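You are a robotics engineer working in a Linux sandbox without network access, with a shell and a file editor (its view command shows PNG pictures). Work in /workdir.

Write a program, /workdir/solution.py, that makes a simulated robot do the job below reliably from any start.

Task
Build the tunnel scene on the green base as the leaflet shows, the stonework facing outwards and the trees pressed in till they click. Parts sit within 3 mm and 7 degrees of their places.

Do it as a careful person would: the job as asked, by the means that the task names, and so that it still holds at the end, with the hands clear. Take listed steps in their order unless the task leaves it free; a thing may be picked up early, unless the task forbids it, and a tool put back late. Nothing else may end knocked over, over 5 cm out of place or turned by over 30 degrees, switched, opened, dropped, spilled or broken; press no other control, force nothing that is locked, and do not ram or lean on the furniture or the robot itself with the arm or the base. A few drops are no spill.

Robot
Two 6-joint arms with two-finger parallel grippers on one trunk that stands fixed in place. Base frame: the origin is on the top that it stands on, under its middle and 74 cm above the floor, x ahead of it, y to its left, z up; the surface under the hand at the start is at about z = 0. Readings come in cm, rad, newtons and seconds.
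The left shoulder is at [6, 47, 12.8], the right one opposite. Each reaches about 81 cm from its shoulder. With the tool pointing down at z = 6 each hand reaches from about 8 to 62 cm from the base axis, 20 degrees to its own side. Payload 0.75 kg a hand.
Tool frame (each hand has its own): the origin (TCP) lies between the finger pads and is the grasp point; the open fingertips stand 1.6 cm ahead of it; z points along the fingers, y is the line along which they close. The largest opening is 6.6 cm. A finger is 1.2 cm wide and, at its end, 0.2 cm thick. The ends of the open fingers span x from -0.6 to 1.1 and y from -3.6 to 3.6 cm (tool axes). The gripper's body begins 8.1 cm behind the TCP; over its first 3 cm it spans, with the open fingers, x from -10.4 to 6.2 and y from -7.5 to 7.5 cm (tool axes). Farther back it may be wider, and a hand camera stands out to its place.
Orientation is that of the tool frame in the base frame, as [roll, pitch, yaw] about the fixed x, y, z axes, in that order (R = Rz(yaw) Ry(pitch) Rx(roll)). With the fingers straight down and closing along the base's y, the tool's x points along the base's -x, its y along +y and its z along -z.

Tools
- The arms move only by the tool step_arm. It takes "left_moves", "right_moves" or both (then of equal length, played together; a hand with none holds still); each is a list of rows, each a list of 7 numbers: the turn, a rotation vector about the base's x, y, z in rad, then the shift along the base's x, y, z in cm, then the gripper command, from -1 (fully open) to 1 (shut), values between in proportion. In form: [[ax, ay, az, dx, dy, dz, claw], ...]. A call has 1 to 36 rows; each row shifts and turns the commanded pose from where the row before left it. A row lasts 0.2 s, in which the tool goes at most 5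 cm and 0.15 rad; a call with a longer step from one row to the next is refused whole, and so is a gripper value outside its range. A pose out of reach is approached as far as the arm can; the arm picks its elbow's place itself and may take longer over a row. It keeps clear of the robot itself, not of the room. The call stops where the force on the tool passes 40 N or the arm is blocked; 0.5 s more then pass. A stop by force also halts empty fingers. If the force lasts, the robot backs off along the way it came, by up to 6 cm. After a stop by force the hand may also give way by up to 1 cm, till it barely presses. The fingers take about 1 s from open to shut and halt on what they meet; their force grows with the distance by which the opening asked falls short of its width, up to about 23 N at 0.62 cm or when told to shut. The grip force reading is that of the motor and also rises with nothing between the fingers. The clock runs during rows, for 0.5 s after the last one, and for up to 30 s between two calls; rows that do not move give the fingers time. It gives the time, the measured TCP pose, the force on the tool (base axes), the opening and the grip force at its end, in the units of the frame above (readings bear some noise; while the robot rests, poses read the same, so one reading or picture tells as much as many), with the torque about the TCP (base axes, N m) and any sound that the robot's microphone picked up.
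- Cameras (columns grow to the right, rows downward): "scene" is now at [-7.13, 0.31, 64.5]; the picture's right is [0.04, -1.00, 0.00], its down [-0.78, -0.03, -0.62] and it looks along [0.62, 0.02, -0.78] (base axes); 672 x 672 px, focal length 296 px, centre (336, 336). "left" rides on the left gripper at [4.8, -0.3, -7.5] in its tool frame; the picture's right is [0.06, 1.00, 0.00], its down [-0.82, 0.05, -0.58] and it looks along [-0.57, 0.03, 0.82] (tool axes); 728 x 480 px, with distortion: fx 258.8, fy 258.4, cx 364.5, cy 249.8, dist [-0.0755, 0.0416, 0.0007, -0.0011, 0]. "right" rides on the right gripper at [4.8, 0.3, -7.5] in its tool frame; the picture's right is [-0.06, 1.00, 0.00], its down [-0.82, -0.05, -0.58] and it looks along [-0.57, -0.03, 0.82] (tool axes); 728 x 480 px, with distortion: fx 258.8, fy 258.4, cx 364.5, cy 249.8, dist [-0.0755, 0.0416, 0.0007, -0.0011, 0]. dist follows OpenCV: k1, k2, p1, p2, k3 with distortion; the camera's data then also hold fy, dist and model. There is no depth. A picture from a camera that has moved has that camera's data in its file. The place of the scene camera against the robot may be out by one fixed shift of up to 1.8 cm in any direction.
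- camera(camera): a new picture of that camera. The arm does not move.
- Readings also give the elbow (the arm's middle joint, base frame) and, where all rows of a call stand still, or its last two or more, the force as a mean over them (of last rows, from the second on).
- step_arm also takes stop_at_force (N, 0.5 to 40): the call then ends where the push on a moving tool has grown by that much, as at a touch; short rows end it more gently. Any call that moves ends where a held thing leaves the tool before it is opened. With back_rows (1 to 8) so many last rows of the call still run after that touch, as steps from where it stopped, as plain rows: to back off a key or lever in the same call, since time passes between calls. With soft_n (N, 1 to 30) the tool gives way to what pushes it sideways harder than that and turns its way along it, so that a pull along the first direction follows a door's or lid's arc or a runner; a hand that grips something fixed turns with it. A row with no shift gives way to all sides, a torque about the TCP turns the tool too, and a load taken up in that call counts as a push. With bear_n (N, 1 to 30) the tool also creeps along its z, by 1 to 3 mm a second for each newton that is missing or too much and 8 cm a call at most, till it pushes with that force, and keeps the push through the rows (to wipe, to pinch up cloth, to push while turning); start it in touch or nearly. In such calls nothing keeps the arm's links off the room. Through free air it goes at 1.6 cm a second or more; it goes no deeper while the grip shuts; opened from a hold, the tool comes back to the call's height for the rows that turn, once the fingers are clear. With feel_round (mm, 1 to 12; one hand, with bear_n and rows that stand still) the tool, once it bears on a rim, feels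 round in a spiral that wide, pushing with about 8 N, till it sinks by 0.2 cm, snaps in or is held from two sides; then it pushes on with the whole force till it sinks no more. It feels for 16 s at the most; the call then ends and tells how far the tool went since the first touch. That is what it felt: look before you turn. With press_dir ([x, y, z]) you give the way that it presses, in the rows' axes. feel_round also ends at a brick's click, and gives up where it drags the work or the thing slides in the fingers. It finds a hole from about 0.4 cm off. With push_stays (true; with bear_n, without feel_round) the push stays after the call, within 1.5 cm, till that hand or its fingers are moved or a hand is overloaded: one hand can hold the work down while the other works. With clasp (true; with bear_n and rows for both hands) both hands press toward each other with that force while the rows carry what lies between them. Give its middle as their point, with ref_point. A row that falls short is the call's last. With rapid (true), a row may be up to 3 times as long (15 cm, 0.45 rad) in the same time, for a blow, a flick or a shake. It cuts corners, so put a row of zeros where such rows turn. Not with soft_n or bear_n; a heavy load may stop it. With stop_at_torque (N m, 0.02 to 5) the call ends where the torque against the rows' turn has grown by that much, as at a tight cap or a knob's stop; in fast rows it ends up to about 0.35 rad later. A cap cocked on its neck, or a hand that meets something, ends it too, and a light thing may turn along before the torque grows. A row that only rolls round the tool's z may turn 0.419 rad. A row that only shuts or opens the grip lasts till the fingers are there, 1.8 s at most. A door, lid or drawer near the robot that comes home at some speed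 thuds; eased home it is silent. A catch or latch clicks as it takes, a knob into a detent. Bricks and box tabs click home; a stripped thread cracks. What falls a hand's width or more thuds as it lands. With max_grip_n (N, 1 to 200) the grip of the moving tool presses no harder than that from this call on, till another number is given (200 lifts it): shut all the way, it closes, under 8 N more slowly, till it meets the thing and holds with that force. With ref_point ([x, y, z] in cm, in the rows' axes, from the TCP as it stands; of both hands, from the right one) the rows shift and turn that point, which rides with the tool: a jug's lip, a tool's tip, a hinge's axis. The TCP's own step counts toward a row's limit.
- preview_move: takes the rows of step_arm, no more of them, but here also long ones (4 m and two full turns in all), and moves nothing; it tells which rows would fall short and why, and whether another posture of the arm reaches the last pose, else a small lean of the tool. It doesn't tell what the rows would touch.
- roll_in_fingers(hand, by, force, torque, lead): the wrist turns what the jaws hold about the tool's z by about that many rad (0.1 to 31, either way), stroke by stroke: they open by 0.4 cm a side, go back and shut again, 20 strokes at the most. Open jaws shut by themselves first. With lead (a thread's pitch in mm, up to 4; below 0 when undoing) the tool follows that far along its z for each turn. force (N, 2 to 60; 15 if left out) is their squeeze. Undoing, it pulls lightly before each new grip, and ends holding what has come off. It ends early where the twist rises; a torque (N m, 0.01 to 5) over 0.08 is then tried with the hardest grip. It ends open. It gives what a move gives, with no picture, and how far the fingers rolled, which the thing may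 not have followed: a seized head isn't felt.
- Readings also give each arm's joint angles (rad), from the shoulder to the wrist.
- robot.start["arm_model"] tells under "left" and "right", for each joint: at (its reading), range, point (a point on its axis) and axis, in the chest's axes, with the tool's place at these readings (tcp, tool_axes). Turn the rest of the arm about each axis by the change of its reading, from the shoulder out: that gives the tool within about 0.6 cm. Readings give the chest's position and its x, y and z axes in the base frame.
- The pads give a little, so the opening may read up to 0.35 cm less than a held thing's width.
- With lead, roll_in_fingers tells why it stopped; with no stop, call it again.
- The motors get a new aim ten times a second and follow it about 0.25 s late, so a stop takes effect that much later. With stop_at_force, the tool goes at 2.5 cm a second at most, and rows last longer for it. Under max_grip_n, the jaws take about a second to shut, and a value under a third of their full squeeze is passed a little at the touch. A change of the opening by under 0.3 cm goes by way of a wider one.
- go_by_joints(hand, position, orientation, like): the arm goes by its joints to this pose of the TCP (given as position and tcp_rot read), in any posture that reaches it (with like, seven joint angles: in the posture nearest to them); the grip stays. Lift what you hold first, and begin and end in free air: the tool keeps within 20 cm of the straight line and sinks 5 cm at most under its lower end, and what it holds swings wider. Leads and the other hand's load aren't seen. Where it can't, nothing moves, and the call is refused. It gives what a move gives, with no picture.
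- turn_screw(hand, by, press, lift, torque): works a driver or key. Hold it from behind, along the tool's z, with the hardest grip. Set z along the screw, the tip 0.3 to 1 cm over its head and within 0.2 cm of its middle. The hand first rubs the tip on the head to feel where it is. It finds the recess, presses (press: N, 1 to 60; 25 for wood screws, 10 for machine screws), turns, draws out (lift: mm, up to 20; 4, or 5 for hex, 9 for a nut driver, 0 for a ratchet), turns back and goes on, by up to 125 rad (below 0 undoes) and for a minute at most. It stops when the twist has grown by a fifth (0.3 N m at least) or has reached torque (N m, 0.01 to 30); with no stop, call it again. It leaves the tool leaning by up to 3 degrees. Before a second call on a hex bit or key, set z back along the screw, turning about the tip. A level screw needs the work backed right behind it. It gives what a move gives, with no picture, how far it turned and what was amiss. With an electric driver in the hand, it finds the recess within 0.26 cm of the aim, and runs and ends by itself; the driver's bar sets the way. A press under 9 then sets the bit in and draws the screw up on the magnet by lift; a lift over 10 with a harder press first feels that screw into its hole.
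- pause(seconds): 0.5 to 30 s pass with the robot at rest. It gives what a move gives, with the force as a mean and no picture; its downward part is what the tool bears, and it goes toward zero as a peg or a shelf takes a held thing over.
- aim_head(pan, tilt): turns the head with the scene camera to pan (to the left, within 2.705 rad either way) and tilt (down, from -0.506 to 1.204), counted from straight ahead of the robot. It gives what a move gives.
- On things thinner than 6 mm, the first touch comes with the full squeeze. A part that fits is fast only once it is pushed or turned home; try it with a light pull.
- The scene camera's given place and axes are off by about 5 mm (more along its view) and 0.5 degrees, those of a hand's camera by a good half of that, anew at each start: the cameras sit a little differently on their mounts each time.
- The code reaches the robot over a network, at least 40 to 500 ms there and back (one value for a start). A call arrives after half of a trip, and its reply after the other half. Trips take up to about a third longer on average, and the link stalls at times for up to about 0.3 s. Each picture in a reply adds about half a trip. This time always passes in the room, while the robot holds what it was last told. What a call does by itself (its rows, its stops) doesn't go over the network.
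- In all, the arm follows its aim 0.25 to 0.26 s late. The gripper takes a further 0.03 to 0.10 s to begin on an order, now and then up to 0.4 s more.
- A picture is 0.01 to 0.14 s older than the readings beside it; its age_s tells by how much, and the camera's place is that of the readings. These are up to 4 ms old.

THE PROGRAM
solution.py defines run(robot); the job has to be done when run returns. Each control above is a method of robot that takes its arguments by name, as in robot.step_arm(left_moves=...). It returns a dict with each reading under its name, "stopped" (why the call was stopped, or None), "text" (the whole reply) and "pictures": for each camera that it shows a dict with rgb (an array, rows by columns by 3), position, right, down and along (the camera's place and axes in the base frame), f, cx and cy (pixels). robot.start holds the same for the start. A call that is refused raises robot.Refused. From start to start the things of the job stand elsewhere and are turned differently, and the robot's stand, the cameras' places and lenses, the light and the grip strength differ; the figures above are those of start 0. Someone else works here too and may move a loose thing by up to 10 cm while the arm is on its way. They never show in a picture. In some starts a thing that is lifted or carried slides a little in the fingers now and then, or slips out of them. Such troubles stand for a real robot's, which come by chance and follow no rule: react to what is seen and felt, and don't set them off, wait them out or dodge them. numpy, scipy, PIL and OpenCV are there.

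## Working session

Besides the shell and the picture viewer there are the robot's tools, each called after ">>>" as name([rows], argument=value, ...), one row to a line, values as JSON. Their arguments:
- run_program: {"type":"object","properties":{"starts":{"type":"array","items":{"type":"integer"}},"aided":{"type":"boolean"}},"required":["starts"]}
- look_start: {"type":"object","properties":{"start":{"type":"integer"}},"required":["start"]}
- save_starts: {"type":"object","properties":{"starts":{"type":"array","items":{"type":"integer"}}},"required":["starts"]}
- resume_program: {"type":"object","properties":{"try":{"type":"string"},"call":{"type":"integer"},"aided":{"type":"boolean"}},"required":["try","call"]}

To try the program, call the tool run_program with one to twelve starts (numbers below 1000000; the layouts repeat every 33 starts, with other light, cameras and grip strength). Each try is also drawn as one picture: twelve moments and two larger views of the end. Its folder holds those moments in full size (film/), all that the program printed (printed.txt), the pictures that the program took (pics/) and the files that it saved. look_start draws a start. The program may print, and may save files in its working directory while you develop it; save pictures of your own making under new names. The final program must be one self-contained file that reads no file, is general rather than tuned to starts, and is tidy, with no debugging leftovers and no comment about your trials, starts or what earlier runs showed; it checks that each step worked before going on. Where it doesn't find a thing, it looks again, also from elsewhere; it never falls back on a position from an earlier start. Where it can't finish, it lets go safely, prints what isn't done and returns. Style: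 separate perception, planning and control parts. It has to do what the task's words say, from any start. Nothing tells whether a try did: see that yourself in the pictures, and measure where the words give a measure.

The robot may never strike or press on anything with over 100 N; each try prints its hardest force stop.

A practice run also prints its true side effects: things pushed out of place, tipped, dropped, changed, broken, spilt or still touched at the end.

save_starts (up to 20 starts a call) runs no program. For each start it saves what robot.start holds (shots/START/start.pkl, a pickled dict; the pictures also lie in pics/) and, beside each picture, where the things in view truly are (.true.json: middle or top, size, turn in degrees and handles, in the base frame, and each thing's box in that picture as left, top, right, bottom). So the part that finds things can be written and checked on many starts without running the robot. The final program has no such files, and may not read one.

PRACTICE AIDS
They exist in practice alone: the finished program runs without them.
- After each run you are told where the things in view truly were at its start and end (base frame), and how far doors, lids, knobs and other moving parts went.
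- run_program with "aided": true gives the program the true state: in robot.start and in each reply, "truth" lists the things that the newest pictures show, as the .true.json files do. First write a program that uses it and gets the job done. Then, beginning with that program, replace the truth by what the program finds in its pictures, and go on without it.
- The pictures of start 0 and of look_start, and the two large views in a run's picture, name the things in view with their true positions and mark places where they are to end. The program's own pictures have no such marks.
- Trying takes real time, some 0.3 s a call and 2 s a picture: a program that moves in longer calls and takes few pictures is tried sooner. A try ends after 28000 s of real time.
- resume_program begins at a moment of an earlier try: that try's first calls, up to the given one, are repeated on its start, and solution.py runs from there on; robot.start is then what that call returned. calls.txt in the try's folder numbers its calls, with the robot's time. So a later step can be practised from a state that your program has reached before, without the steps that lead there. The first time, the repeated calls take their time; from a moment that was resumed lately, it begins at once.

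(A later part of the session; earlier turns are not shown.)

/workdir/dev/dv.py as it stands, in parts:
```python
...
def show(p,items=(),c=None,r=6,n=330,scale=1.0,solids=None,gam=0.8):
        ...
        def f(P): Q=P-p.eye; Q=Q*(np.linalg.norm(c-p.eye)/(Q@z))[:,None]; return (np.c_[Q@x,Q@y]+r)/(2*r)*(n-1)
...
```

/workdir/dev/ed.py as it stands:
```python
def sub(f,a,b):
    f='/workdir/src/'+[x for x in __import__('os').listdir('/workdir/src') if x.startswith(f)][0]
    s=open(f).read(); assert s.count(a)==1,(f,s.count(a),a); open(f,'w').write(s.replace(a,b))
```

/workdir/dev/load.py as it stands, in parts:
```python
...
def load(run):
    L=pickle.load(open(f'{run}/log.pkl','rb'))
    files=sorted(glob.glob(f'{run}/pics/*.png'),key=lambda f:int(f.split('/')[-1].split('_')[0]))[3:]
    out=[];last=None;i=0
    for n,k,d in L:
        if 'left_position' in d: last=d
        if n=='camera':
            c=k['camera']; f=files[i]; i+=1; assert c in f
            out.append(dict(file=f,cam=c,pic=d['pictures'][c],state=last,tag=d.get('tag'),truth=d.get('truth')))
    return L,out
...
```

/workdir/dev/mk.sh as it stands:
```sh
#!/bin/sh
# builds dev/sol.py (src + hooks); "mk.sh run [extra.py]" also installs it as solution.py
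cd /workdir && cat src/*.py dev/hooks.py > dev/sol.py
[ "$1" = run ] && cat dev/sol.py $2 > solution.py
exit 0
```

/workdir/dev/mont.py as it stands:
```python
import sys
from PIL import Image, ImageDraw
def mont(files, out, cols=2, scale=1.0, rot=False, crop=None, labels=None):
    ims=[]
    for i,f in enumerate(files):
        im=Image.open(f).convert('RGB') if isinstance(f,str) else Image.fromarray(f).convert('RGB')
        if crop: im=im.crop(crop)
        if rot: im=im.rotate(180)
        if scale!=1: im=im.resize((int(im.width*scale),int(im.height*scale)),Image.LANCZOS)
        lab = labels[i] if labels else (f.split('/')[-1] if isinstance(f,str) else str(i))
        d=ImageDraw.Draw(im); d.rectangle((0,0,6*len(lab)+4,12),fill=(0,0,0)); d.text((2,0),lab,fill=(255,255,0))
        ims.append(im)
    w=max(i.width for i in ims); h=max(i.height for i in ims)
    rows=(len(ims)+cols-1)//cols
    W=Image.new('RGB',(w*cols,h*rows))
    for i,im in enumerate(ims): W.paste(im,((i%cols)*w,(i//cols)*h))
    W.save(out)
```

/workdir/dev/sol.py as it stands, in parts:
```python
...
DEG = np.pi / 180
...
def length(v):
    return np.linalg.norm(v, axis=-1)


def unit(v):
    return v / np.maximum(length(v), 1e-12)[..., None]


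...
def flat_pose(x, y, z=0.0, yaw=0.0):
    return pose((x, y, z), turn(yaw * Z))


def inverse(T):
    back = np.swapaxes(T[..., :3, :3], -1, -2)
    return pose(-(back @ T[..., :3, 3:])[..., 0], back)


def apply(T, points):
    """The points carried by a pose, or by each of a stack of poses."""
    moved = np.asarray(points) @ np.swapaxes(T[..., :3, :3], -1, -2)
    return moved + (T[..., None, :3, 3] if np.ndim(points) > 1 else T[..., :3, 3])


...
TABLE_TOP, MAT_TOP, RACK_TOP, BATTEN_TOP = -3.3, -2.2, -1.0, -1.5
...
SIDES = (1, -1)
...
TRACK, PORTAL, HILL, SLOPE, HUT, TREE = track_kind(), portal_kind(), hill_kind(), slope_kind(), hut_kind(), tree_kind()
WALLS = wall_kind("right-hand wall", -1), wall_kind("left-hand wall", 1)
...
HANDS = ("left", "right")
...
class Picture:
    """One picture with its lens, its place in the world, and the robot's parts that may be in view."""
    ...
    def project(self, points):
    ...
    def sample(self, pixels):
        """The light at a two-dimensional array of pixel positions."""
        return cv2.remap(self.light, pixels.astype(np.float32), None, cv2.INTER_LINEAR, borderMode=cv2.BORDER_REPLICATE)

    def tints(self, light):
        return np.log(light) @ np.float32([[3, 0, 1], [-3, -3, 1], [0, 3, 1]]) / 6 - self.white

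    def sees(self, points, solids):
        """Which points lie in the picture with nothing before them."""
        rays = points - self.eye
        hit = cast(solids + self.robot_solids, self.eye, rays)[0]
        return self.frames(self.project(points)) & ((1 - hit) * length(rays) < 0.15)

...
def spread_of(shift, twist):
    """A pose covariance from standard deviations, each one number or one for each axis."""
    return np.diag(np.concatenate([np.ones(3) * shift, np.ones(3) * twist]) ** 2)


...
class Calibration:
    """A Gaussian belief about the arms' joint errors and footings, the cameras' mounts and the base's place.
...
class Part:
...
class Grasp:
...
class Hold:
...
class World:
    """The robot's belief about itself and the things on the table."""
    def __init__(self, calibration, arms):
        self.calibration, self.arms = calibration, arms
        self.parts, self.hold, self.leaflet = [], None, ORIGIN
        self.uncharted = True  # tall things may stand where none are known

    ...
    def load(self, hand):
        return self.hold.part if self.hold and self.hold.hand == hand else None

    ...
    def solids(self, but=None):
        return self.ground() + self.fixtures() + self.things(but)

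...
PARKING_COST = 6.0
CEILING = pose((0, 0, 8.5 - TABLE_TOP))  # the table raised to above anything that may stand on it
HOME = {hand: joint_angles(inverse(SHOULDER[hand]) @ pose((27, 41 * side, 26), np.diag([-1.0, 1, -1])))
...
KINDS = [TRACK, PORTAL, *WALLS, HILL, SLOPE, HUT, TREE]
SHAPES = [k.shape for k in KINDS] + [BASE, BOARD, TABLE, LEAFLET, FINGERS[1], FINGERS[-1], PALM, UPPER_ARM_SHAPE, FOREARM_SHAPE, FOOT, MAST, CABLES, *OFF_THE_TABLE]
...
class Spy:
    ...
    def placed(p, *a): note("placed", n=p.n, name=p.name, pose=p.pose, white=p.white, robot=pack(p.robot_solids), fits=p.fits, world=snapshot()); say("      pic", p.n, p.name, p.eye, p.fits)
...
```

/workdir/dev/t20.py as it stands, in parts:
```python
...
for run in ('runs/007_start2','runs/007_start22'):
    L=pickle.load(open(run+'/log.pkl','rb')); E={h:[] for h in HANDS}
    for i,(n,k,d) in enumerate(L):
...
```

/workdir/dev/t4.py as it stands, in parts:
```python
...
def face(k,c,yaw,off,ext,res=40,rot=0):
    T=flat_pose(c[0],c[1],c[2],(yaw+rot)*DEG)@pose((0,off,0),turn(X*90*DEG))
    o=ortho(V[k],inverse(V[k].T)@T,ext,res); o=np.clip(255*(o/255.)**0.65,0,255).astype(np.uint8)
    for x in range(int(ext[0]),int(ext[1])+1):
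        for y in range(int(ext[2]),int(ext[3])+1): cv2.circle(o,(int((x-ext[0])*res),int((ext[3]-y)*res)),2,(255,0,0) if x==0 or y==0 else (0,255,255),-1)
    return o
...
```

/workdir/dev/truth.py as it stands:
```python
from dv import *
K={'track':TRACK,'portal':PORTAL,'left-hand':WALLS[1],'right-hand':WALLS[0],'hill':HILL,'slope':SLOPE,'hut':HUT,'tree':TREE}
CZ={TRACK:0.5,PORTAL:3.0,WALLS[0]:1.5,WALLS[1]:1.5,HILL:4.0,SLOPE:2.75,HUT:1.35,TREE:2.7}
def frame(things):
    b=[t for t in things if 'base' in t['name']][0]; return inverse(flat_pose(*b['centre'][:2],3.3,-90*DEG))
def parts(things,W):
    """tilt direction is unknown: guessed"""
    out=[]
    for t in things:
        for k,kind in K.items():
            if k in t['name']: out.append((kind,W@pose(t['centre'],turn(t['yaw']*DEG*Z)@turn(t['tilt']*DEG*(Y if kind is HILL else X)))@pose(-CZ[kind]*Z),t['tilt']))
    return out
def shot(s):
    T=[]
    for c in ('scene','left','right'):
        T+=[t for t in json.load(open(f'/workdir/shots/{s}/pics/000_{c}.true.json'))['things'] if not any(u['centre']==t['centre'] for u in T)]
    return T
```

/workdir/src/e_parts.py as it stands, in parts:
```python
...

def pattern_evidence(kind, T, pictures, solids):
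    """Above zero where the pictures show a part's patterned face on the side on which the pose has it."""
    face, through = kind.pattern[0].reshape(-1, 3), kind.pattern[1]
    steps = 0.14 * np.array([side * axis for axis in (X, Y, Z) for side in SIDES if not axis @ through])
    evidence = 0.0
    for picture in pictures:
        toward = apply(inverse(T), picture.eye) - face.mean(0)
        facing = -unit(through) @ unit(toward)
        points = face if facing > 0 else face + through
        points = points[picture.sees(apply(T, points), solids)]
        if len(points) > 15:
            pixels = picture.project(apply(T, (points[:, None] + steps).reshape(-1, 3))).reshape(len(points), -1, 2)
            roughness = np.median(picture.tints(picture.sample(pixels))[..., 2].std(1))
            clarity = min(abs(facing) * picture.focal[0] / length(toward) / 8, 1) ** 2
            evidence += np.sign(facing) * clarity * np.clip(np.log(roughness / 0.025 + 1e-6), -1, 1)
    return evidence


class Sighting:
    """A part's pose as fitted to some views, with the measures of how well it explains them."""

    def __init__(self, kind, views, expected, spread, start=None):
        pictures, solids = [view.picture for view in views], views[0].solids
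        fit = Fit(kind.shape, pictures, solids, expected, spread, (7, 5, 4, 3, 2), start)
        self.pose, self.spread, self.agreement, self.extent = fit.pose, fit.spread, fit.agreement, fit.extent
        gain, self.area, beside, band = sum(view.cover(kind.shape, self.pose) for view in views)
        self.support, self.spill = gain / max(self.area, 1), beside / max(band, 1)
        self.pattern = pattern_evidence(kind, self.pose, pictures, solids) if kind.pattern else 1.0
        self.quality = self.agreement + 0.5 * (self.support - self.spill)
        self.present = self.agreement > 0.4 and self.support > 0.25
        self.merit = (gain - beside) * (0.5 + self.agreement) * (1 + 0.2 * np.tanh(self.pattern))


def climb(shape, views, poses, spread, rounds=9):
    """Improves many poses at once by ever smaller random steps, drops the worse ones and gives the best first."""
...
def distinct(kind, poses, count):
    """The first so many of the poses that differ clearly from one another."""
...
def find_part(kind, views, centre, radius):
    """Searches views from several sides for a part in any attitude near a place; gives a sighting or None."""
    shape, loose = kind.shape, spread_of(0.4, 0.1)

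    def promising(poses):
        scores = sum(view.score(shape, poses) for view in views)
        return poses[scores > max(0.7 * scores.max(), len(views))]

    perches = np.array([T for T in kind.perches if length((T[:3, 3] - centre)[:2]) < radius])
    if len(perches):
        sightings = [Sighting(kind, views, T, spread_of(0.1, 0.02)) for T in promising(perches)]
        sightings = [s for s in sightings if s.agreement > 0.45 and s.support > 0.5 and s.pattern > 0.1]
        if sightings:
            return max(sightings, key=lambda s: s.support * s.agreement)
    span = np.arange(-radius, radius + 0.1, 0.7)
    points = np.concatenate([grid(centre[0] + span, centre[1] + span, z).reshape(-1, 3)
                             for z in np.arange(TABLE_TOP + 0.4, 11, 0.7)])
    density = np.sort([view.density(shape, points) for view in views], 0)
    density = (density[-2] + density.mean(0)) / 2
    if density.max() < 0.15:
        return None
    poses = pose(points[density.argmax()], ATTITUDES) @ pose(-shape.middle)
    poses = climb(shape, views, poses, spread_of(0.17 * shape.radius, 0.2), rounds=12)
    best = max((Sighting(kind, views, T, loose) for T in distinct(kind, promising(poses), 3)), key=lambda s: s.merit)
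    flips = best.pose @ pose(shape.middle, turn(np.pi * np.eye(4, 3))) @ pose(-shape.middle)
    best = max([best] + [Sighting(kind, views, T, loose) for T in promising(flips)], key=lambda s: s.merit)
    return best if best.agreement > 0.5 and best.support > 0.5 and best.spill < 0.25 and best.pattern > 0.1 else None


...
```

```bash
cd /workdir && cat runs/010_start10/trace.txt | cut -c1-170
```

```text
    6       pic 2 scene [  4.56 -41.35  61.29] [('base', 0.77, 385), ('board', 0.53, 410)]
   11       pic 3 left [-9.13 -6.63 21.6 ] [('jaws', 0.88, 151), ('base', 0.76, 753), ('board', 0.26, 165)]
   18       pic 4 left [-11.45  15.23  21.07] [('jaws', 0.88, 153), ('base', 0.82, 806), ('board', 0.59, 338)]
   22       pic 5 left [ 2.6  -3.64 21.65] [('jaws', 0.89, 154), ('base', 0.76, 781), ('board', 0.38, 145)]
   28       pic 6 left [-16.03   1.57  20.81] [('base', 0.78, 766), ('board', 0.52, 235)]
   32       pic 7 left [-4.32 11.24 20.48] [('base', 0.8, 809), ('board', 0.53, 173)]
   43       pic 8 right [12.5  -6.37 19.83] [('jaws', 0.94, 144), ('base', 0.76, 714), ('board', 0.34, 134)]
   46       pic 9 right [18.26  9.87 19.61] [('jaws', 0.91, 143), ('base', 0.81, 741), ('board', 0.48, 228)]
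   49       pic 10 right [17.18  2.22 19.41] [('jaws', 0.91, 143), ('base', 0.8, 743), ('board', 0.56, 162)]
   53       pic 11 right [ 3.81 -8.85 21.38] [('base', 0.8, 802), ('board', 0.5, 197)]
   57       pic 12 right [ 7.77  9.85 20.13] [('base', 0.83, 741), ('board', 0.42, 139)]
   64       pic 13 scene [  4.55 -41.35  61.29] [('base', 0.77, 385), ('board', 0.53, 410)]
   67       pic 14 right [44.32  1.71 19.05] [('base', 0.62, 112), ('board', 0.55, 80)]
   72       pic 15 right [53.54 20.22 20.58] [('base', 0.61, 333), ('board', 0.36, 267)]
   72 discover [40.24 13.11 -0.55] [14, 15, 13]
   72    found hill [37.89 10.15 -1.97] [ 6.4   4.53 72.74] agr 0.60 sup 0.71 spill 0.00 pat 1.00 ext 417
   72    found hut [34.18  4.08 -2.27] [57.88 79.28 83.41] agr 0.80 sup 0.87 spill 0.12 pat 1.00 ext 99
   78       pic 16 right [24.95 -3.7  19.65] [('base', 0.78, 232), ('board', 0.33, 199)]
   83       pic 17 right [ 14.44 -25.85  21.98] [('base', 0.74, 243), ('board', 0.52, 184)]
   83 discover [ 23.23 -17.28   1.43] [16, 17, 13]
   83    found track [ 24.04 -15.87  -1.55] [ 0.08 -0.17  0.18] agr 0.74 sup 0.93 spill 0.14 pat 2.20 ext 584
   90       pic 18 right [38.49 24.87 21.42] [('base', 0.0, 0), ('board', 0.64, 17)]
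   94       pic 19 right [59.35 26.39 21.45] [('base', 0.66, 237), ('board', 0.6, 94)]
   94 discover [47.63 32.9  -0.96] [18, 19, 13]
  100       pic 20 right [ 21.24 -18.93  20.68] [('base', 0.84, 236), ('board', 0.61, 167)]
  113       pic 21 right [ 12.81 -37.54  22.58] [('base', 0.77, 377), ('board', 0.51, 194)]
  113 discover [ 13.32 -25.03   0.24] [20, 21, 13]
  113    found slope [ 13.46 -24.93  -2.49] [-0.16  0.24 14.76] agr 0.80 sup 0.88 spill 0.00 pat 1.00 ext 262
  122       pic 22 right [ 40.33 -11.06  21.14] [('base', 0.69, 539), ('board', 0.53, 168)]
  126       pic 23 right [24.    0.86 21.83] [('base', 0.93, 3), ('board', 0.58, 116)]
  126 discover [34.62 -5.27 -0.39] [22, 23, 13]
  126    found slope [33.89 -4.83 -1.69] [ -42.82   -1.13 -171.79] agr 0.83 sup 0.88 spill 0.00 pat 1.00 ext 245
  136       pic 24 left [-25.92   0.57  20.7 ] [('base', 0.77, 232), ('board', 0.63, 86)]
  142       pic 25 left [-34.03  20.44  22.58] [('base', 0.79, 512), ('board', 0.63, 416)]
  142 discover [-26.73   9.95   0.24] [24, 25, 13]
  142    found portal [-24.52   3.95  -1.04] [ 0.5  -0.06  0.04] agr 0.76 sup 0.73 spill 0.10 pat 0.40 ext 272
  142    found portal [-24.53   8.88  -1.08] [-0.3  -0.06  0.11] agr 0.72 sup 0.74 spill 0.04 pat 0.84 ext 285
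  151       pic 26 left [ -9.64 -25.81  19.64] [('base', 0.79, 588), ('board', 0.53, 196)]
  156       pic 27 left [-0.89 -4.61 22.17] [('base', 0.78, 356), ('board', 0.58, 188)]
  156 discover [ -4.88 -17.05   0.45] [26, 27, 13]
  156    found tree [  1.02 -22.71  -2.45] [ -0.1   -0.05 -84.32] agr 0.87 sup 0.83 spill 0.00 pat 1.00 ext 81
  156    found track [  0.01 -15.91  -1.52] [-0.18 -0.28  0.02] agr 0.77 sup 0.89 spill 0.10 pat 2.23 ext 522
  165       pic 28 right [27.82  4.75 19.96] [('base', 0.69, 353), ('board', 0.55, 72)]
  170       pic 29 right [22.93 19.91 20.61] [('base', 0.81, 565), ('board', 0.63, 225)]
  170 discover [17.23 13.19 -2.03] [28, 29, 13]
  179       pic 30 left [-29.37  -8.12  20.19] [('base', 0.73, 226), ('board', 0.66, 125)]
  183       pic 31 left [-30.53  11.11  22.18] [('base', 0.71, 322), ('board', 0.69, 263)]
  183 discover [-28.05  -1.15   0.26] [30, 31, 13]
  183    found tree [-36.33  -2.91  -2.45] [ 0.13 -0.04  9.91] agr 0.88 sup 0.75 spill 0.00 pat 1.00 ext 89
  183    found left-hand wall [-28.53  -1.13  -1.08] [0.14 0.24 0.29] agr 0.85 sup 0.89 spill 0.01 pat 0.18 ext 124
  188       pic 32 left [-19.9  -12.29  20.94] [('base', 0.82, 479), ('board', 0.7, 110)]
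  192       pic 33 left [-27.53   4.51  22.71] [('base', 0.81, 654), ('board', 0.74, 192)]
  192 discover [-21.09  -6.12   0.34] [32, 33, 13]
  192    found right-hand wall [-20.49  -6.11  -1.1 ] [ 0.22 -0.16 -0.33] agr 0.84 sup 0.88 spill 0.02 pat 0.19 ext 119
  192    found right-hand wall [-20.5  -1.1  -1.1] [ 0.12 -0.26 -0.14] agr 0.85 sup 0.84 spill 0.02 pat 0.22 ext 114
  192    found left-hand wall [-28.53  -6.08  -1.08] [0.79 0.21 0.69] agr 0.82 sup 0.90 spill 0.01 pat 0.12 ext 116
  196       pic 34 left [-31.29 -10.69  22.6 ] [('base', 0.65, 109), ('board', 0.77, 133)]
  201       pic 35 left [-39.01 -20.39  20.97] [('base', 0.72, 307), ('board', 0.65, 181)]
  201 discover [-35.15 -17.11  -2.18] [34, 35, 13]
  201    found tree [-31.59 -16.89  -0.77] [ 72.81 -86.17 -46.96] agr 0.85 sup 0.82 spill 0.00 pat 1.00 ext 120
```

```bash
cd /workdir/dev && cat > rp.py <<'E'
"""replay helpers: rebuild pictures and worlds from a run's log"""
from dv import *
from truth import K,CZ,frame
from types import SimpleNamespace as NS
import sol
class Run:
    def __init__(s,name):
        s.dir=name if name.startswith('/') else sorted(glob.glob('/workdir/runs/'+name.replace('_','_start')))[-1]; s.name=s.dir.split('/')[-1].replace('start','')
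        s.log=pickle.load(open(s.dir+'/log.pkl','rb'))
        s.files={int(f.split('/')[-1].split('_')[0]):f for f in glob.glob(s.dir+'/pics/*.png')}
        fs=sorted(glob.glob(s.dir+'/pics/*.png'),key=lambda f:int(f.split('/')[-1].split('_')[0]))[3:]
        s.cam={e['n']:e for e in s.log if e['tag']=='call' and e['name']=='camera'}
        s.files=dict(zip(range(len(s.cam)-len(fs)+1,len(s.cam)+1),fs))
        s.placed={e['n']:e for e in s.log if e['tag']=='placed'}
        tr=s.log[0]['reply'].get('truth'); s.W=frame(tr) if tr else None
    def tag(s,t): return [e for e in s.log if e['tag']==t]
    def pic(s,n):
        e=s.placed[n]; assert e['name'] in s.files[n]; p=Picture(e['name'],{**s.cam[n]['reply']['pic'],'rgb':np.array(Image.open(s.files[n]).convert('RGB'))})
        p.n=n; p.pose=e['pose']; p.white=e['white']; p.robot_solids=[(SHAPES[i],T) for i,T in e['robot']]; return p
    def world(s,d):
        c=Calibration(d['stand']); c.state=d['state'].copy(); w=World(c,{h:NS(q=d['q'][h],opening=d['opening'][h]) for h in HANDS}); w.leaflet=d['leaflet']; w.uncharted=d['uncharted']
        w.parts=[Part(KINDS[k],T,None if i is None else KINDS[k].seats[i]) for k,T,i in d['parts']]
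        if d['hold']: h,i,g,T,l=d['hold']; w.hold=Hold(h,w.parts[i],Grasp(w.parts[i].kind.grips[min(g,len(w.parts[i].kind.grips)-1)],T,l))
        return w
    def truth(s,ns):
        """[(kind, centre in world, yaw in world, tilt)]"""
        out=[]
        for n in ns:
            for t in s.cam[n]['reply'].get('truth',[]):
                for k,kind in K.items():
                    c=apply(s.W,t['centre'])
                    if k in t['name'] and not any(o[0] is kind and length(o[1]-c)<.3 for o in out): out.append((kind,c,t['yaw']+90,t['tilt']))
        return out
    def err(s,kind,T,ns):
        c=apply(T,CZ[kind]*Z); L=[t for t in s.truth(ns) if t[0] is kind]
        if not L: return None
        t=min(L,key=lambda t:length(t[1]-c)); per=360/kind.symmetry; dy=(np.arctan2(T[1,0],T[0,0])/DEG-t[2]+per/2)%per-per/2
        return np.array([*(c-t[1]),dy*(kind is not TREE),np.arccos(T[2,2].clip(-1,1))/DEG-t[3]])
def runs(pat): 
    for d in sorted(glob.glob('/workdir/runs/'+pat.replace('_','_start')+('' if '_' in pat else '_*'))):
        if glob.glob(d+'/log.pkl'): yield Run(d)
def save(ims,cols,f='a'):
    h,w=ims[0].shape[:2]; ims=ims+[0*ims[0]]*(-len(ims)%cols)
    Image.fromarray(np.vstack([np.hstack([cv2.resize(i,(w,h)) for i in ims[k:k+cols]]) for k in range(0,len(ims),cols)])).save(f'/workdir/v/{f}.png')
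E
cat > t30.py <<'E'
from rp import *
ims=[]
for R in runs(sys.argv[1]):
    w=R.world(R.tag('placed')[-1]['world']); w.parts=[Part(PORTAL,PORTAL.perches[0]),Part(PORTAL,PORTAL.perches[2])]+[Part(WALLS[x<-25],flat_pose(x,y,RACK_TOP)) for x in (-28.5,-20.5) for y in (-6.1,-1.1)]+[Part(TRACK,T) for T in TRACK.perches]
    for n in R.placed:
        p=R.pic(n); out=[]
        for part in w.parts[:6]:
            kind,T=part.kind,part.pose; face,through=kind.pattern[0].reshape(-1,3),kind.pattern[1]
            steps = 0.14 * np.array([side * axis for axis in (X, Y, Z) for side in SIDES if not axis @ through])
            toward = apply(inverse(T), p.eye) - face.mean(0); facing = -unit(through) @ unit(toward); pts=face if facing>0 else face+through
            pts=pts[p.sees(apply(T,pts),w.solids(but=part))]
            if len(pts)>15 and abs(facing)>.15:
                px=p.project(apply(T,(pts[:,None]+steps).reshape(-1,3))).reshape(len(pts),-1,2); t=p.tints(p.sample(px))
                out.append('%s %+.2f %2.0f r%3.0f s%3.0f'%(kind.name[0],facing,length(toward),1000*np.median(t[...,2].std(1)),1000*t[...,2].std()))
                if R.name.endswith('10') and part in (w.parts[0],w.parts[3]) and len(ims)<24 and n>12: ims.append(show(p,[],apply(T,kind.shape.middle),kind.shape.radius,220))
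        if out: print(R.name,n,p.name[0],' | '.join(out[::2]))
save(ims,6)
E
python t30.py 010
```

```text
010_0 2 s p +0.63 81 r 43 s154 | l +0.52 79 r 28 s117 | r +0.54 76 r 21 s 70
010_0 3 l p +0.58 31 r 92 s177 | l +0.40 32 r 46 s128 | r +0.46 28 r 59 s140
010_0 4 l l -0.45 29 r 20 s110 | r -0.49 26 r 22 s 99
010_0 5 l p +0.26 28 r 91 s167 | r -0.27 29 r 17 s 83
010_0 6 l l +0.23 33 r 46 s150 | r +0.26 29 r 44 s113
010_0 7 l r -0.54 26 r 23 s 84
010_0 8 r p +0.25 41 r 30 s 92
010_0 9 r l -0.31 52 r 16 s 87 | r -0.35 47 r 21 s118
010_0 10 r p +0.21 46 r 26 s114
010_0 11 r p +0.46 35 r 95 s166
010_0 12 r l -0.32 37 r 18 s100 | r -0.36 33 r 16 s 85
010_0 13 s p +0.63 81 r 39 s156 | l +0.52 78 r 29 s116 | r +0.54 76 r 25 s 85
010_10 2 s p +0.57 79 r 38 s 97 | l +0.45 77 r 31 s160 | r +0.47 75 r 37 s177
010_10 3 l p +0.40 26 r 88 s171 | r +0.21 25 r 68 s118
010_10 4 l p -0.47 25 r 22 s 79 | l -0.63 34 r 23 s126 | r -0.59 28 r 19 s108
010_10 5 l p +0.22 33 r 53 s169
010_10 6 l r -0.35 23 r 27 s 76
010_10 7 l p -0.28 27 r 14 s 96 | l -0.38 33 r 23 s119 | r -0.43 29 r 21 s127
010_10 8 r p +0.24 42 r 35 s101
010_10 9 r l -0.31 52 r 16 s 93 | r -0.35 47 r 21 s129
010_10 10 r l -0.17 50 r 17 s 98
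010_10 11 r p +0.35 36 r 78 s138 | l +0.19 39 r 46 s 84
010_10 12 r p -0.17 37 r 97 s163 | l -0.27 42 r 18 s113 | r -0.30 37 r 17 s110
010_10 13 s p +0.57 79 r 40 s 97 | l +0.45 77 r 29 s156 | r +0.47 75 r 36 s180
010_10 15 r p -0.20 82 r 18 s145 | l -0.25 86 r 16 s 78 | r -0.27 81 r 35 s154
010_10 19 r p -0.26 89 r 39 s 81 | l -0.30 94 r 15 s 57
010_10 22 r p +0.21 69 r 25 s 64
010_10 24 l p +0.17 17 r 55 s120
010_10 25 l p -0.62 27 r 15 s 87 | l -0.76 35 r 22 s116 | r -0.72 37 r 40 s 90
010_10 26 l p +0.80 37 r106 s188 | l +0.59 33 r 71 s125 | r +0.65 30 r 62 s126
010_10 29 r r -0.48 55 r 17 s102
010_10 30 l p +0.56 21 r 83 s163 | l +0.32 21 r 43 s122
010_10 31 l p -0.36 21 r 18 s 89 | l -0.49 25 r 21 s116 | r -0.47 27 r 21 s 96
010_10 32 l p +0.66 24 r 78 s151 | l +0.26 23 r 45 s122 | r +0.27 22 r 47 s107
010_10 33 l l -0.44 25 r 22 s118 | r -0.42 26 r 19 s 85
010_10 34 l r +0.17 25 r 38 s113
010_10 35 l p +0.73 33 r 66 s161 | l +0.51 27 r 39 s155 | r +0.46 31 r 33 s100
010_15 2 s p +0.59 78 r 24 s108 | l +0.48 77 r 21 s 80 | r +0.49 75 r 18 s 61
010_15 5 l p +0.26 30 r 64 s121
010_15 6 l r -0.50 25 r 20 s 94
010_15 7 l p +0.64 35 r 67 s147 | r +0.26 27 r 37 s108
010_15 8 r p +0.21 40 r 31 s121
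010_15 9 r l -0.31 52 r 13 s 71 | r -0.35 46 r 23 s105
010_15 10 r l -0.18 49 r 24 s110
010_15 11 r p +0.44 35 r 76 s129
010_15 13 s p +0.59 78 r 25 s109 | l +0.48 77 r 21 s 81 | r +0.49 75 r 17 s 60
```

View /workdir/v/a.png

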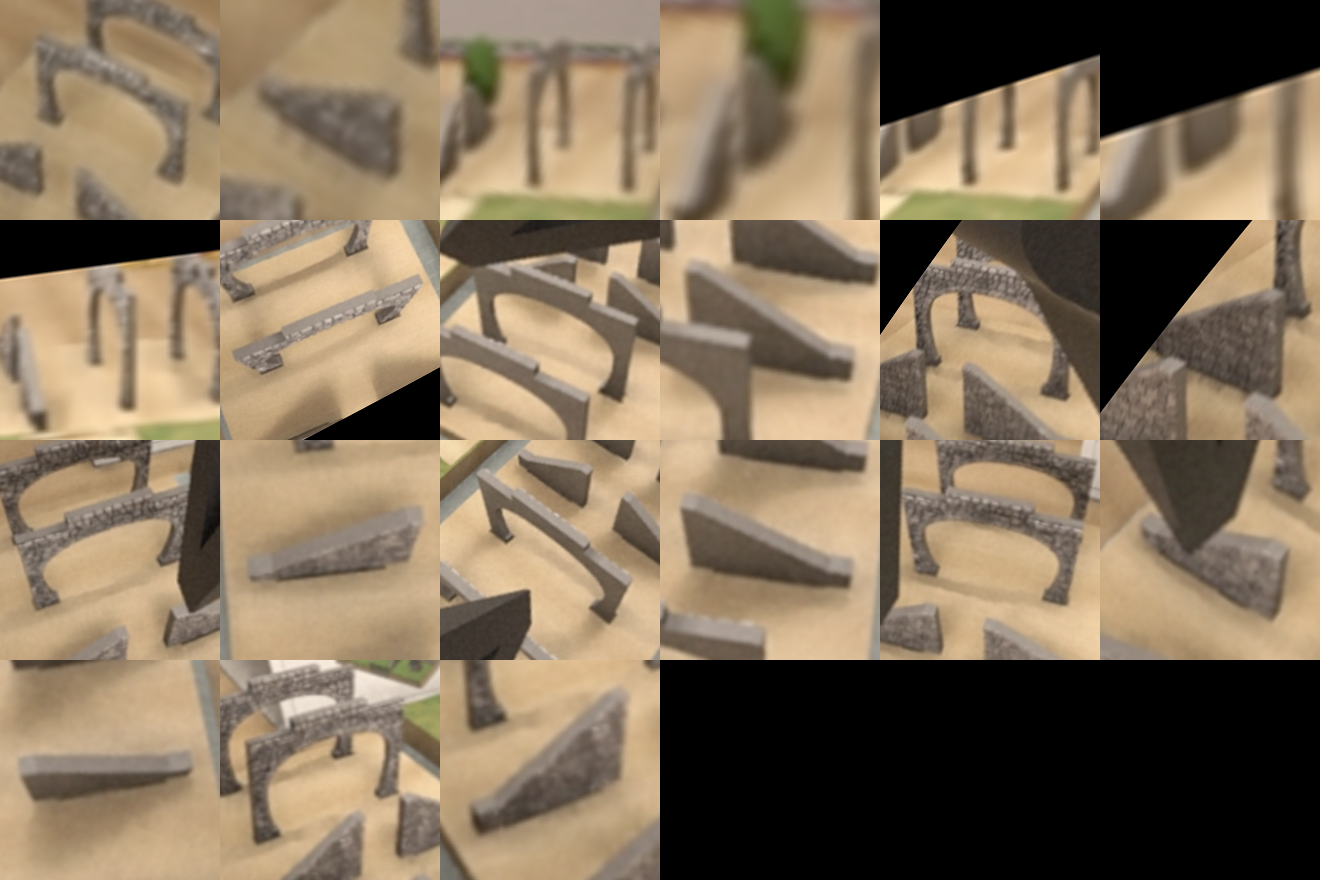

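```bash
cd /workdir/dev && cat > t30.py <<'E'
from rp import *
rows=[]
for R in [r for a in sys.argv[1:] for r in runs(a)]:
    w=R.world(R.tag('placed')[5]['world']); w.parts=[Part(PORTAL,PORTAL.perches[0]),Part(PORTAL,PORTAL.perches[2])]+[Part(WALLS[x<-25],flat_pose(x,y,RACK_TOP)) for x in (-28.5,-20.5) for y in (-6.1,-1.1)]+[Part(TRACK,T) for T in TRACK.perches]
    for n in R.placed:
        if not R.placed[n]['world']['uncharted']: break
        p=R.pic(n); out=[]
        for part in w.parts[:6]:
            kind,T=part.kind,part.pose; face,through=kind.pattern[0].reshape(-1,3),kind.pattern[1]
            toward = apply(inverse(T), p.eye) - face.mean(0); facing = -unit(through) @ unit(toward); pts=face if facing>0 else face+through
            pts=pts[p.sees(apply(T,pts),w.solids(but=part))]
            if len(pts)>15 and abs(facing)>.15:
                r=[]
                for h in (0.14,0.22):
                    steps = h * np.array([side * axis for axis in (X, Y, Z) for side in SIDES if not axis @ through]+[0*X])
                    px=p.project(apply(T,(pts[:,None]+steps).reshape(-1,3))).reshape(len(pts),-1,2); t=p.tints(p.sample(px))
                    r+=[np.median(t[:,:4,2].std(1)),np.median(abs(t[...,2]@[1,1,1,1,-4]))/4,np.median(abs(t[...,2]@[1,-1,0,0,0]))/2,np.median(abs(t[...,0]@[1,-1,0,0,0]))/2]
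                rows.append([kind is PORTAL,facing*p.focal[0]/length(toward),*r])
rows=np.array(rows); np.set_printoptions(precision=0)
for k in (0,1):
    for lo,hi in ((-99,-5),(-5,-3.5),(-3.5,-2.2),(-2.2,0),(0,2.2),(2.2,3.5),(3.5,5),(5,99)):
        m=(rows[:,0]==k)&(rows[:,1]>lo)&(rows[:,1]<hi)
        if m.any(): print(k,lo,hi,m.sum(),' '.join(str(x) for x in 1000*np.percentile(rows[m,2:],[5,50,95],axis=0).T))
E
python t30.py 010
```

```text
0 -99 -5 10 [20. 22. 33.] [ 7.  8. 10.] [ 8. 11. 27.] [4. 5. 7.] [28. 32. 44.] [10. 12. 17.] [ 9. 12. 37.] [4. 6. 9.]
0 -5 -3.5 12 [17. 21. 25.] [ 5.  7. 12.] [ 8. 11. 14.] [4. 6. 9.] [25. 31. 35.] [ 8. 12. 19.] [ 8. 13. 19.] [4. 6. 8.]
0 -3.5 -2.2 8 [16. 17. 21.] [ 3.  5. 10.] [ 5.  9. 16.] [2. 5. 7.] [22. 25. 30.] [ 6.  8. 13.] [ 8. 12. 18.] [3. 5. 8.]
0 -2.2 0 29 [14. 18. 34.] [2. 3. 6.] [ 4.  8. 23.] [1. 2. 4.] [22. 30. 52.] [ 4.  8. 12.] [ 6. 13. 33.] [2. 3. 5.]
0 0 2.2 31 [16. 28. 53.] [ 3.  5. 34.] [14. 21. 39.] [2. 3. 5.] [23. 39. 66.] [ 7. 13. 50.] [19. 29. 48.] [2. 4. 6.]
0 2.2 3.5 9 [37. 45. 70.] [17. 22. 46.] [29. 36. 48.] [3. 5. 6.] [50. 60. 85.] [30. 35. 64.] [30. 42. 48.] [4. 4. 6.]
0 3.5 5 10 [35. 44. 67.] [13. 20. 44.] [28. 35. 55.] [4. 6. 7.] [49. 60. 79.] [23. 30. 59.] [36. 40. 47.] [5. 6. 7.]
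0 5 99 4 [38. 45. 60.] [16. 24. 41.] [25. 31. 32.] [5. 5. 6.] [52. 59. 74.] [26. 37. 53.] [37. 39. 52.] [4. 5. 6.]
1 -99 -5 2 [13. 14. 15.] [8. 8. 8.] [8. 8. 8.] [5. 5. 6.] [23. 24. 25.] [17. 17. 17.] [11. 12. 14.] [5. 5. 5.]
1 -5 -3.5 2 [18. 20. 22.] [10. 13. 16.] [ 9. 10. 11.] [7. 7. 7.] [30. 31. 32.] [16. 18. 20.] [18. 18. 19.] [5. 6. 7.]
1 -3.5 -2.2 2 [14. 17. 19.] [11. 12. 13.] [10. 11. 11.] [6. 6. 7.] [24. 25. 26.] [16. 16. 17.] [10. 13. 16.] [6. 7. 8.]
1 -2.2 0 4 [19. 32. 89.] [ 3.  4. 21.] [ 11.  39. 116.] [1. 2. 5.] [ 30.  49. 139.] [ 5.  6. 32.] [ 18.  60. 193.] [2. 3. 7.]
1 0 2.2 19 [24. 35. 54.] [ 4.  8. 33.] [17. 26. 46.] [2. 3. 6.] [36. 51. 74.] [11. 17. 50.] [26. 37. 55.] [3. 4. 9.]
1 2.2 3.5 11 [39. 59. 93.] [ 8. 31. 72.] [27. 44. 68.] [3. 5. 7.] [ 62.  87. 128.] [ 22.  46. 120.] [39. 56. 84.] [ 4.  7. 11.]
1 3.5 5 4 [ 70.  90. 113.] [27. 54. 94.] [37. 57. 63.] [ 5.  6. 10.] [ 99. 125. 145.] [ 57.  96. 144.] [37. 53. 74.] [ 5. 10. 12.]
1 5 99 9 [ 64.  79. 100.] [26. 32. 52.] [43. 52. 75.] [ 6.  7. 10.] [ 83. 105. 118.] [46. 54. 74.] [44. 61. 74.] [ 6.  8. 11.]
```

```bash
cd /workdir/dev && python - <<'E'
from ed import sub
s=open('/workdir/src/e_parts.py').read(); i=s.index('def pattern_evidence'); j=s.index('class Sighting')
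s=s[:i]+'''def pattern_evidence(kind, T, pictures, solids):
    """Above zero where the pictures show a part's patterned face on the side on which the pose has it.

    A pattern makes the brightness vary along the face by more than the grain does, which the hue shows.
    """
    face, through = kind.pattern[0].reshape(-1, 3), kind.pattern[1]
    evidence = 0.0
    for picture in pictures:
        toward = apply(inverse(T), picture.eye) - face.mean(0)
        facing = -unit(through) @ unit(toward)
        points = face if facing > 0 else face + through
        points = points[picture.sees(apply(T, points), solids)]
        if len(points) > 15:
            pixels = np.array([picture.project(apply(T, points + 0.14 * side * X)) for side in SIDES])
            grain, _, roughness = np.median(picture.tints(picture.sample(pixels)).std(0), 0)
            clarity = np.clip((abs(facing) * picture.focal[0] / length(toward) - 1.5) / 3.5, 0, 1)
            evidence += np.sign(facing) * clarity * np.clip(np.log(roughness / (0.009 + 2 * grain) + 1e-6), -1, 1)
    return evidence


'''+s[j:]
open('/workdir/src/e_parts.py','w').write(s)
sub('e','''    poses = climb(shape, views, poses, spread_of(0.17 * shape.radius, 0.2), rounds=12)
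    best = max((Sighting(kind, views, T, loose) for T in distinct(kind, promising(poses), 3)), key=lambda s: s.merit)''',
'''    poses = promising(climb(shape, views, poses, spread_of(0.17 * shape.radius, 0.2), rounds=12))
    if not len(poses):
        return None
    best = max((Sighting(kind, views, T, loose) for T in distinct(kind, poses, 3)), key=lambda s: s.merit)''')
sub('f','8.5 - TABLE_TOP','7.2 - TABLE_TOP')
E
./mk.sh run
```

```text
(no output)
```

>>> run_program(starts=[2,10,15], aided=true)

```text
start 2: the program ran to its end; ended at 216 s after 93 calls; force stops 14, the hardest at 54 N; side effects: none; picture: runs/011_start2/film.png
truly, at the start (base frame, cm): scenic base middle [29.1, 4.5, 2.2], turned -90.0 degrees; double track middle [13.2, 4.5, 2.3], turned -90.0 degrees; painted portal middle [38.0, 29.0, 5.3], turned -90.0 degrees; painted left-hand wall middle [28.0, 33.0, 3.8], turned -90.0 degrees; painted right-hand wall middle [28.0, 25.0, 3.8], turned -90.0 degrees; grassy slope middle [21.5, -16.0, 4.6], turned -90.0 degrees; double track middle [13.2, -19.5, 2.3], turned -90.0 degrees; painted portal middle [33.0, 29.0, 5.3], turned -90.0 degrees; painted left-hand wall middle [23.0, 33.0, 3.8], turned -90.0 degrees; painted right-hand wall middle [23.0, 25.0, 3.8], turned -90.0 degrees; grassy slope middle [25.3, -33.8, 3.5], turned -76.0 degrees; hollow hill middle [31.7, -23.2, 5.9], turned 173.0 degrees; lineside hut middle [4.4, -16.6, 1.4], turned -92.0 degrees; model tree middle [46.7, 31.7, 3.5], turned 110.0 degrees; model tree middle [29.2, 42.0, 3.5], turned 88.0 degrees; model tree middle [4.0, 27.6, 3.5], turned -95.0 degrees
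truly, at the end (base frame, cm): scenic base middle [29.1, 4.5, 2.2], turned -90.0 degrees; double track middle [13.2, 4.5, 2.3], turned -90.0 degrees; painted portal middle [38.0, 29.0, 5.3], turned -90.0 degrees; painted left-hand wall middle [28.0, 33.0, 3.8], turned -90.0 degrees; painted right-hand wall middle [28.0, 25.0, 3.8], turned -90.0 degrees; grassy slope middle [21.5, -16.0, 4.6], turned -90.0 degrees; double track middle [13.2, -19.5, 2.3], turned -90.0 degrees; painted portal middle [33.0, 29.0, 5.3], turned -90.0 degrees; painted left-hand wall middle [23.0, 33.0, 3.8], turned -90.0 degrees; painted right-hand wall middle [23.0, 25.0, 3.8], turned -90.0 degrees; grassy slope middle [25.3, -33.8, 3.5], turned -76.0 degrees; hollow hill middle [31.7, -23.2, 5.9], turned 173.0 degrees; lineside hut middle [4.4, -16.6, 1.4], turned -92.0 degrees; model tree middle [46.7, 31.7, 3.5], turned 110.0 degrees; model tree middle [29.2, 42.0, 3.5], turned 88.0 degrees; model tree middle [4.0, 27.6, 3.5], turned -95.0 degrees
ow 3 (right hand): the force on the tool passed its limit at 46 N (the readings are from after the stop); the commanded pose is now the measured one
Setback: stopped in row 10 (right hand): the force on the tool passed its limit at 40 N (the readings are from after the stop); the commanded pose is now the measured one
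Setback: stopped in row 11 (right hand): the force on the tool passed its limit at 51 N (the readings are from after the stop); the commanded pose is now the measured one
Setback: stopped in row 6 (left hand): the force on the tool passed its limit at 46 N (the readings are from after the stop); the commanded pose is now the measured one
Setback: stopped in row 10 (right hand): the force on the tool passed its limit at 45 N (the readings are from after the stop); the commanded pose is now the measured one
Setback: stopped in row 10 (right hand): the force on the tool passed its limit at 40 N (the readings are from after the stop); the commanded pose is now the measured one
Setback: stopped in row 20 (right hand): the force on the tool passed its limit at 45 N (the readings are from after the stop); the commanded pose is now the measured one
Setback: stopped in row 10 (right hand): the force on the tool passed its limit at 41 N (the readings are from after the stop); the commanded pose is now the measured one
Setback: stopped in row 5 (right hand): the force on the tool passed its limit at 40 N (the readings are from after the stop); the commanded pose is now the measured one
Setback: stopped in row 10 (left hand): the force on the tool passed its limit at 51 N (the readings are from after the stop); the commanded pose is now the measured one
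Setback: stopped in row 10 (right hand): the force on the tool passed its limit at 54 N (the readings are from after the stop); the commanded pose is now the measured one
Setback: stopped in row 10 (right hand): the force on the tool passed its limit at 44 N (the readings are from after the stop); the commanded pose is now the measured one
Setback: stopped in row 19 (right hand): the force on the tool passed its limit at 40 N (the readings are from after the stop); the commanded pose is now the measured one
Not done: track
Not done: track
Not done: portal
Not done: portal
Not done: right-hand wall
Not done: left-hand wall
Not done: right-hand wall
Not done: left-hand wall
Not done: hill
Not done: slope
Not done: slope
Not done: hut
Not done: tree
Not done: tree
Not done: tree
t 216 cpu 14 mem 150 pics 37

start 10: the program ran to its end; ended at 1314 s after 722 calls; force stops 0; side effects: tunnel wall is still touched; picture: runs/011_start10/film.png
truly, at the start (base frame, cm): scenic base middle [34.1, 4.5, 2.2], turned -90.0 degrees; double track middle [18.2, 4.5, 2.3], turned -90.0 degrees; painted portal middle [43.0, 29.0, 5.3], turned -90.0 degrees; painted left-hand wall middle [33.0, 33.0, 3.8], turned -90.0 degrees; painted right-hand wall middle [33.0, 25.0, 3.8], turned -90.0 degrees; grassy slope middle [9.2, -8.9, 3.5], turned -75.0 degrees; double track middle [18.2, -19.5, 2.3], turned -90.0 degrees; painted portal middle [38.0, 29.0, 5.3], turned -90.0 degrees; painted left-hand wall middle [28.0, 33.0, 3.8], turned -90.0 degrees; painted right-hand wall middle [28.0, 25.0, 3.8], turned -90.0 degrees; grassy slope middle [29.3, -30.6, 4.0], turned 93.0 degrees; hollow hill middle [44.0, -33.8, 5.3], turned -17.0 degrees; lineside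 hut middle [38.5, -31.0, 1.2], turned 17.0 degrees; model tree middle [17.0, 38.6, 1.8], turned 179.0 degrees; model tree middle [31.2, 40.8, 3.5], turned 34.0 degrees; model tree middle [11.4, 3.5, 3.5], turned -94.0 degrees
truly, at the end (base frame, cm): scenic base middle [34.1, 4.4, 2.2], turned -90.0 degrees; double track middle [34.1, 11.9, 3.5], turned -90.0 degrees; painted portal middle [34.2, 8.3, 6.3], turned -180.0 degrees; painted left-hand wall middle [41.7, 7.8, 4.8], turned 180.0 degrees; painted right-hand wall middle [26.6, 7.8, 4.8], turned -180.0 degrees; grassy slope middle [9.2, -8.9, 3.5], turned -75.0 degrees; double track middle [34.2, -3.0, 3.5], turned -90.0 degrees; painted portal middle [34.2, 1.0, 6.3], turned 0.0 degrees; painted left-hand wall middle [25.9, 40.6, 24.3], turned 3.0 degrees; grassy slope middle [29.3, -30.6, 4.0], turned 91.0 degrees; hollow hill middle [44.0, -33.9, 5.3], turned -17.0 degrees; lineside hut middle [38.5, -31.0, 1.2], turned 17.0 degrees; model tree middle [16.9, 38.6, 1.7], turned 180.0 degrees; model tree middle [31.2, 40.8, 3.5], turned 34.0 degrees; model tree middle [11.4, 3.5, 3.5], turned -94.0 degrees; yellow lead middle [31.9, 65.7, 0.2]
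Setback: the portal hasn't gone in
Setback: the portal doesn't sit right
Setback: the portal doesn't sit right
Setback: the left-hand wall hasn't gone in
Setback: the left-hand wall hasn't gone in
Setback: the left-hand wall hasn't gone in
Setback: the left-hand wall hasn't gone in
Setback: the left-hand wall hasn't gone in
Setback: the left-hand wall hasn't gone in
Setback: the left-hand wall hasn't gone in
Setback: the left-hand wall hasn't gone in
Setback: the left-hand wall hasn't gone in
Setback: the left-hand wall hasn't gone in
Setback: the left-hand wall hasn't gone in
Setback: the left-hand wall hasn't gone in
Setback: the left-hand wall hasn't gone in
Setback: the left-hand wall hasn't gone in
Not done: left-hand wall
Not done: hill
Not done: slope
Not done: slope
Not done: hut
Not done: tree
Not done: tree
Not done: tree
t 1314 cpu 81 mem 160 pics 214

start 15: the program ran to its end; ended at 1547 s after 895 calls; force stops 0; side effects: none; picture: runs/011_start15/film.png
truly, at the start (base frame, cm): scenic base middle [34.1, -0.5, 2.2], turned -90.0 degrees; double track middle [18.2, -0.5, 2.3], turned -90.0 degrees; painted portal middle [43.0, 24.0, 5.3], turned -90.0 degrees; painted left-hand wall middle [33.0, 28.0, 3.8], turned -90.0 degrees; painted right-hand wall middle [33.0, 20.0, 3.8], turned -90.0 degrees; grassy slope middle [29.2, -21.4, 4.6], turned -90.0 degrees; double track middle [18.2, -24.5, 2.3], turned -90.0 degrees; painted portal middle [38.0, 24.0, 5.3], turned -90.0 degrees; painted left-hand wall middle [28.0, 28.0, 3.8], turned -90.0 degrees; painted right-hand wall middle [28.0, 20.0, 3.8], turned -90.0 degrees; grassy slope middle [8.0, -24.0, 3.5], turned -63.0 degrees; hollow hill middle [54.6, -29.9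, 2.9], turned -166.0 degrees; lineside hut middle [35.6, -31.4, 2.5], turned -135.0 degrees; model tree middle [20.0, 11.9, 2.4], turned 131.0 degrees; model tree middle [12.9, 35.2, 3.5], turned 57.0 degrees; model tree middle [12.2, 20.9, 3.5], turned 157.0 degrees
truly, at the end (base frame, cm): scenic base middle [34.1, -0.5, 2.2], turned -90.0 degrees; double track middle [34.2, 6.9, 3.5], turned -90.0 degrees; painted portal middle [34.1, 2.9, 6.3], turned -180.0 degrees; painted left-hand wall middle [26.6, -3.9, 4.8], turned -1.0 degrees; painted right-hand wall middle [41.7, -4.0, 4.8], turned 0.0 degrees; grassy slope middle [41.9, -0.5, 6.1], turned 90.0 degrees; double track middle [34.2, -8.0, 3.5], turned -90.0 degrees; painted portal middle [34.1, -4.4, 6.3], turned 0.0 degrees; painted left-hand wall middle [41.7, 2.9, 4.8], turned -180.0 degrees; painted right-hand wall middle [26.5, 2.9, 4.8], turned -180.0 degrees; grassy slope middle [26.4, -0.5, 6.1], turned -89.0 degrees; hollow hill middle [34.2, -0.5, 7.3], turned -90.0 degrees; lineside hut middle [27.9, -11.1, 4.4], turned -90.0 degrees; model tree middle [27.1, 10.0, 6.0], turned 134.0 degrees; model tree middle [41.6, 11.0, 6.0], turned 155.0 degrees; model tree middle [41.9, -12.5, 6.0], turned 165.0 degrees
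Setback: the portal hasn't gone in
Setback: the left-hand wall hasn't gone in
Setback: the left-hand wall hasn't gone in
Setback: the right-hand wall hasn't gone in
Setback: the left-hand wall hasn't gone in
Setback: the left-hand wall hasn't gone in
t 1546 cpu 99 mem 159 pics 250
```

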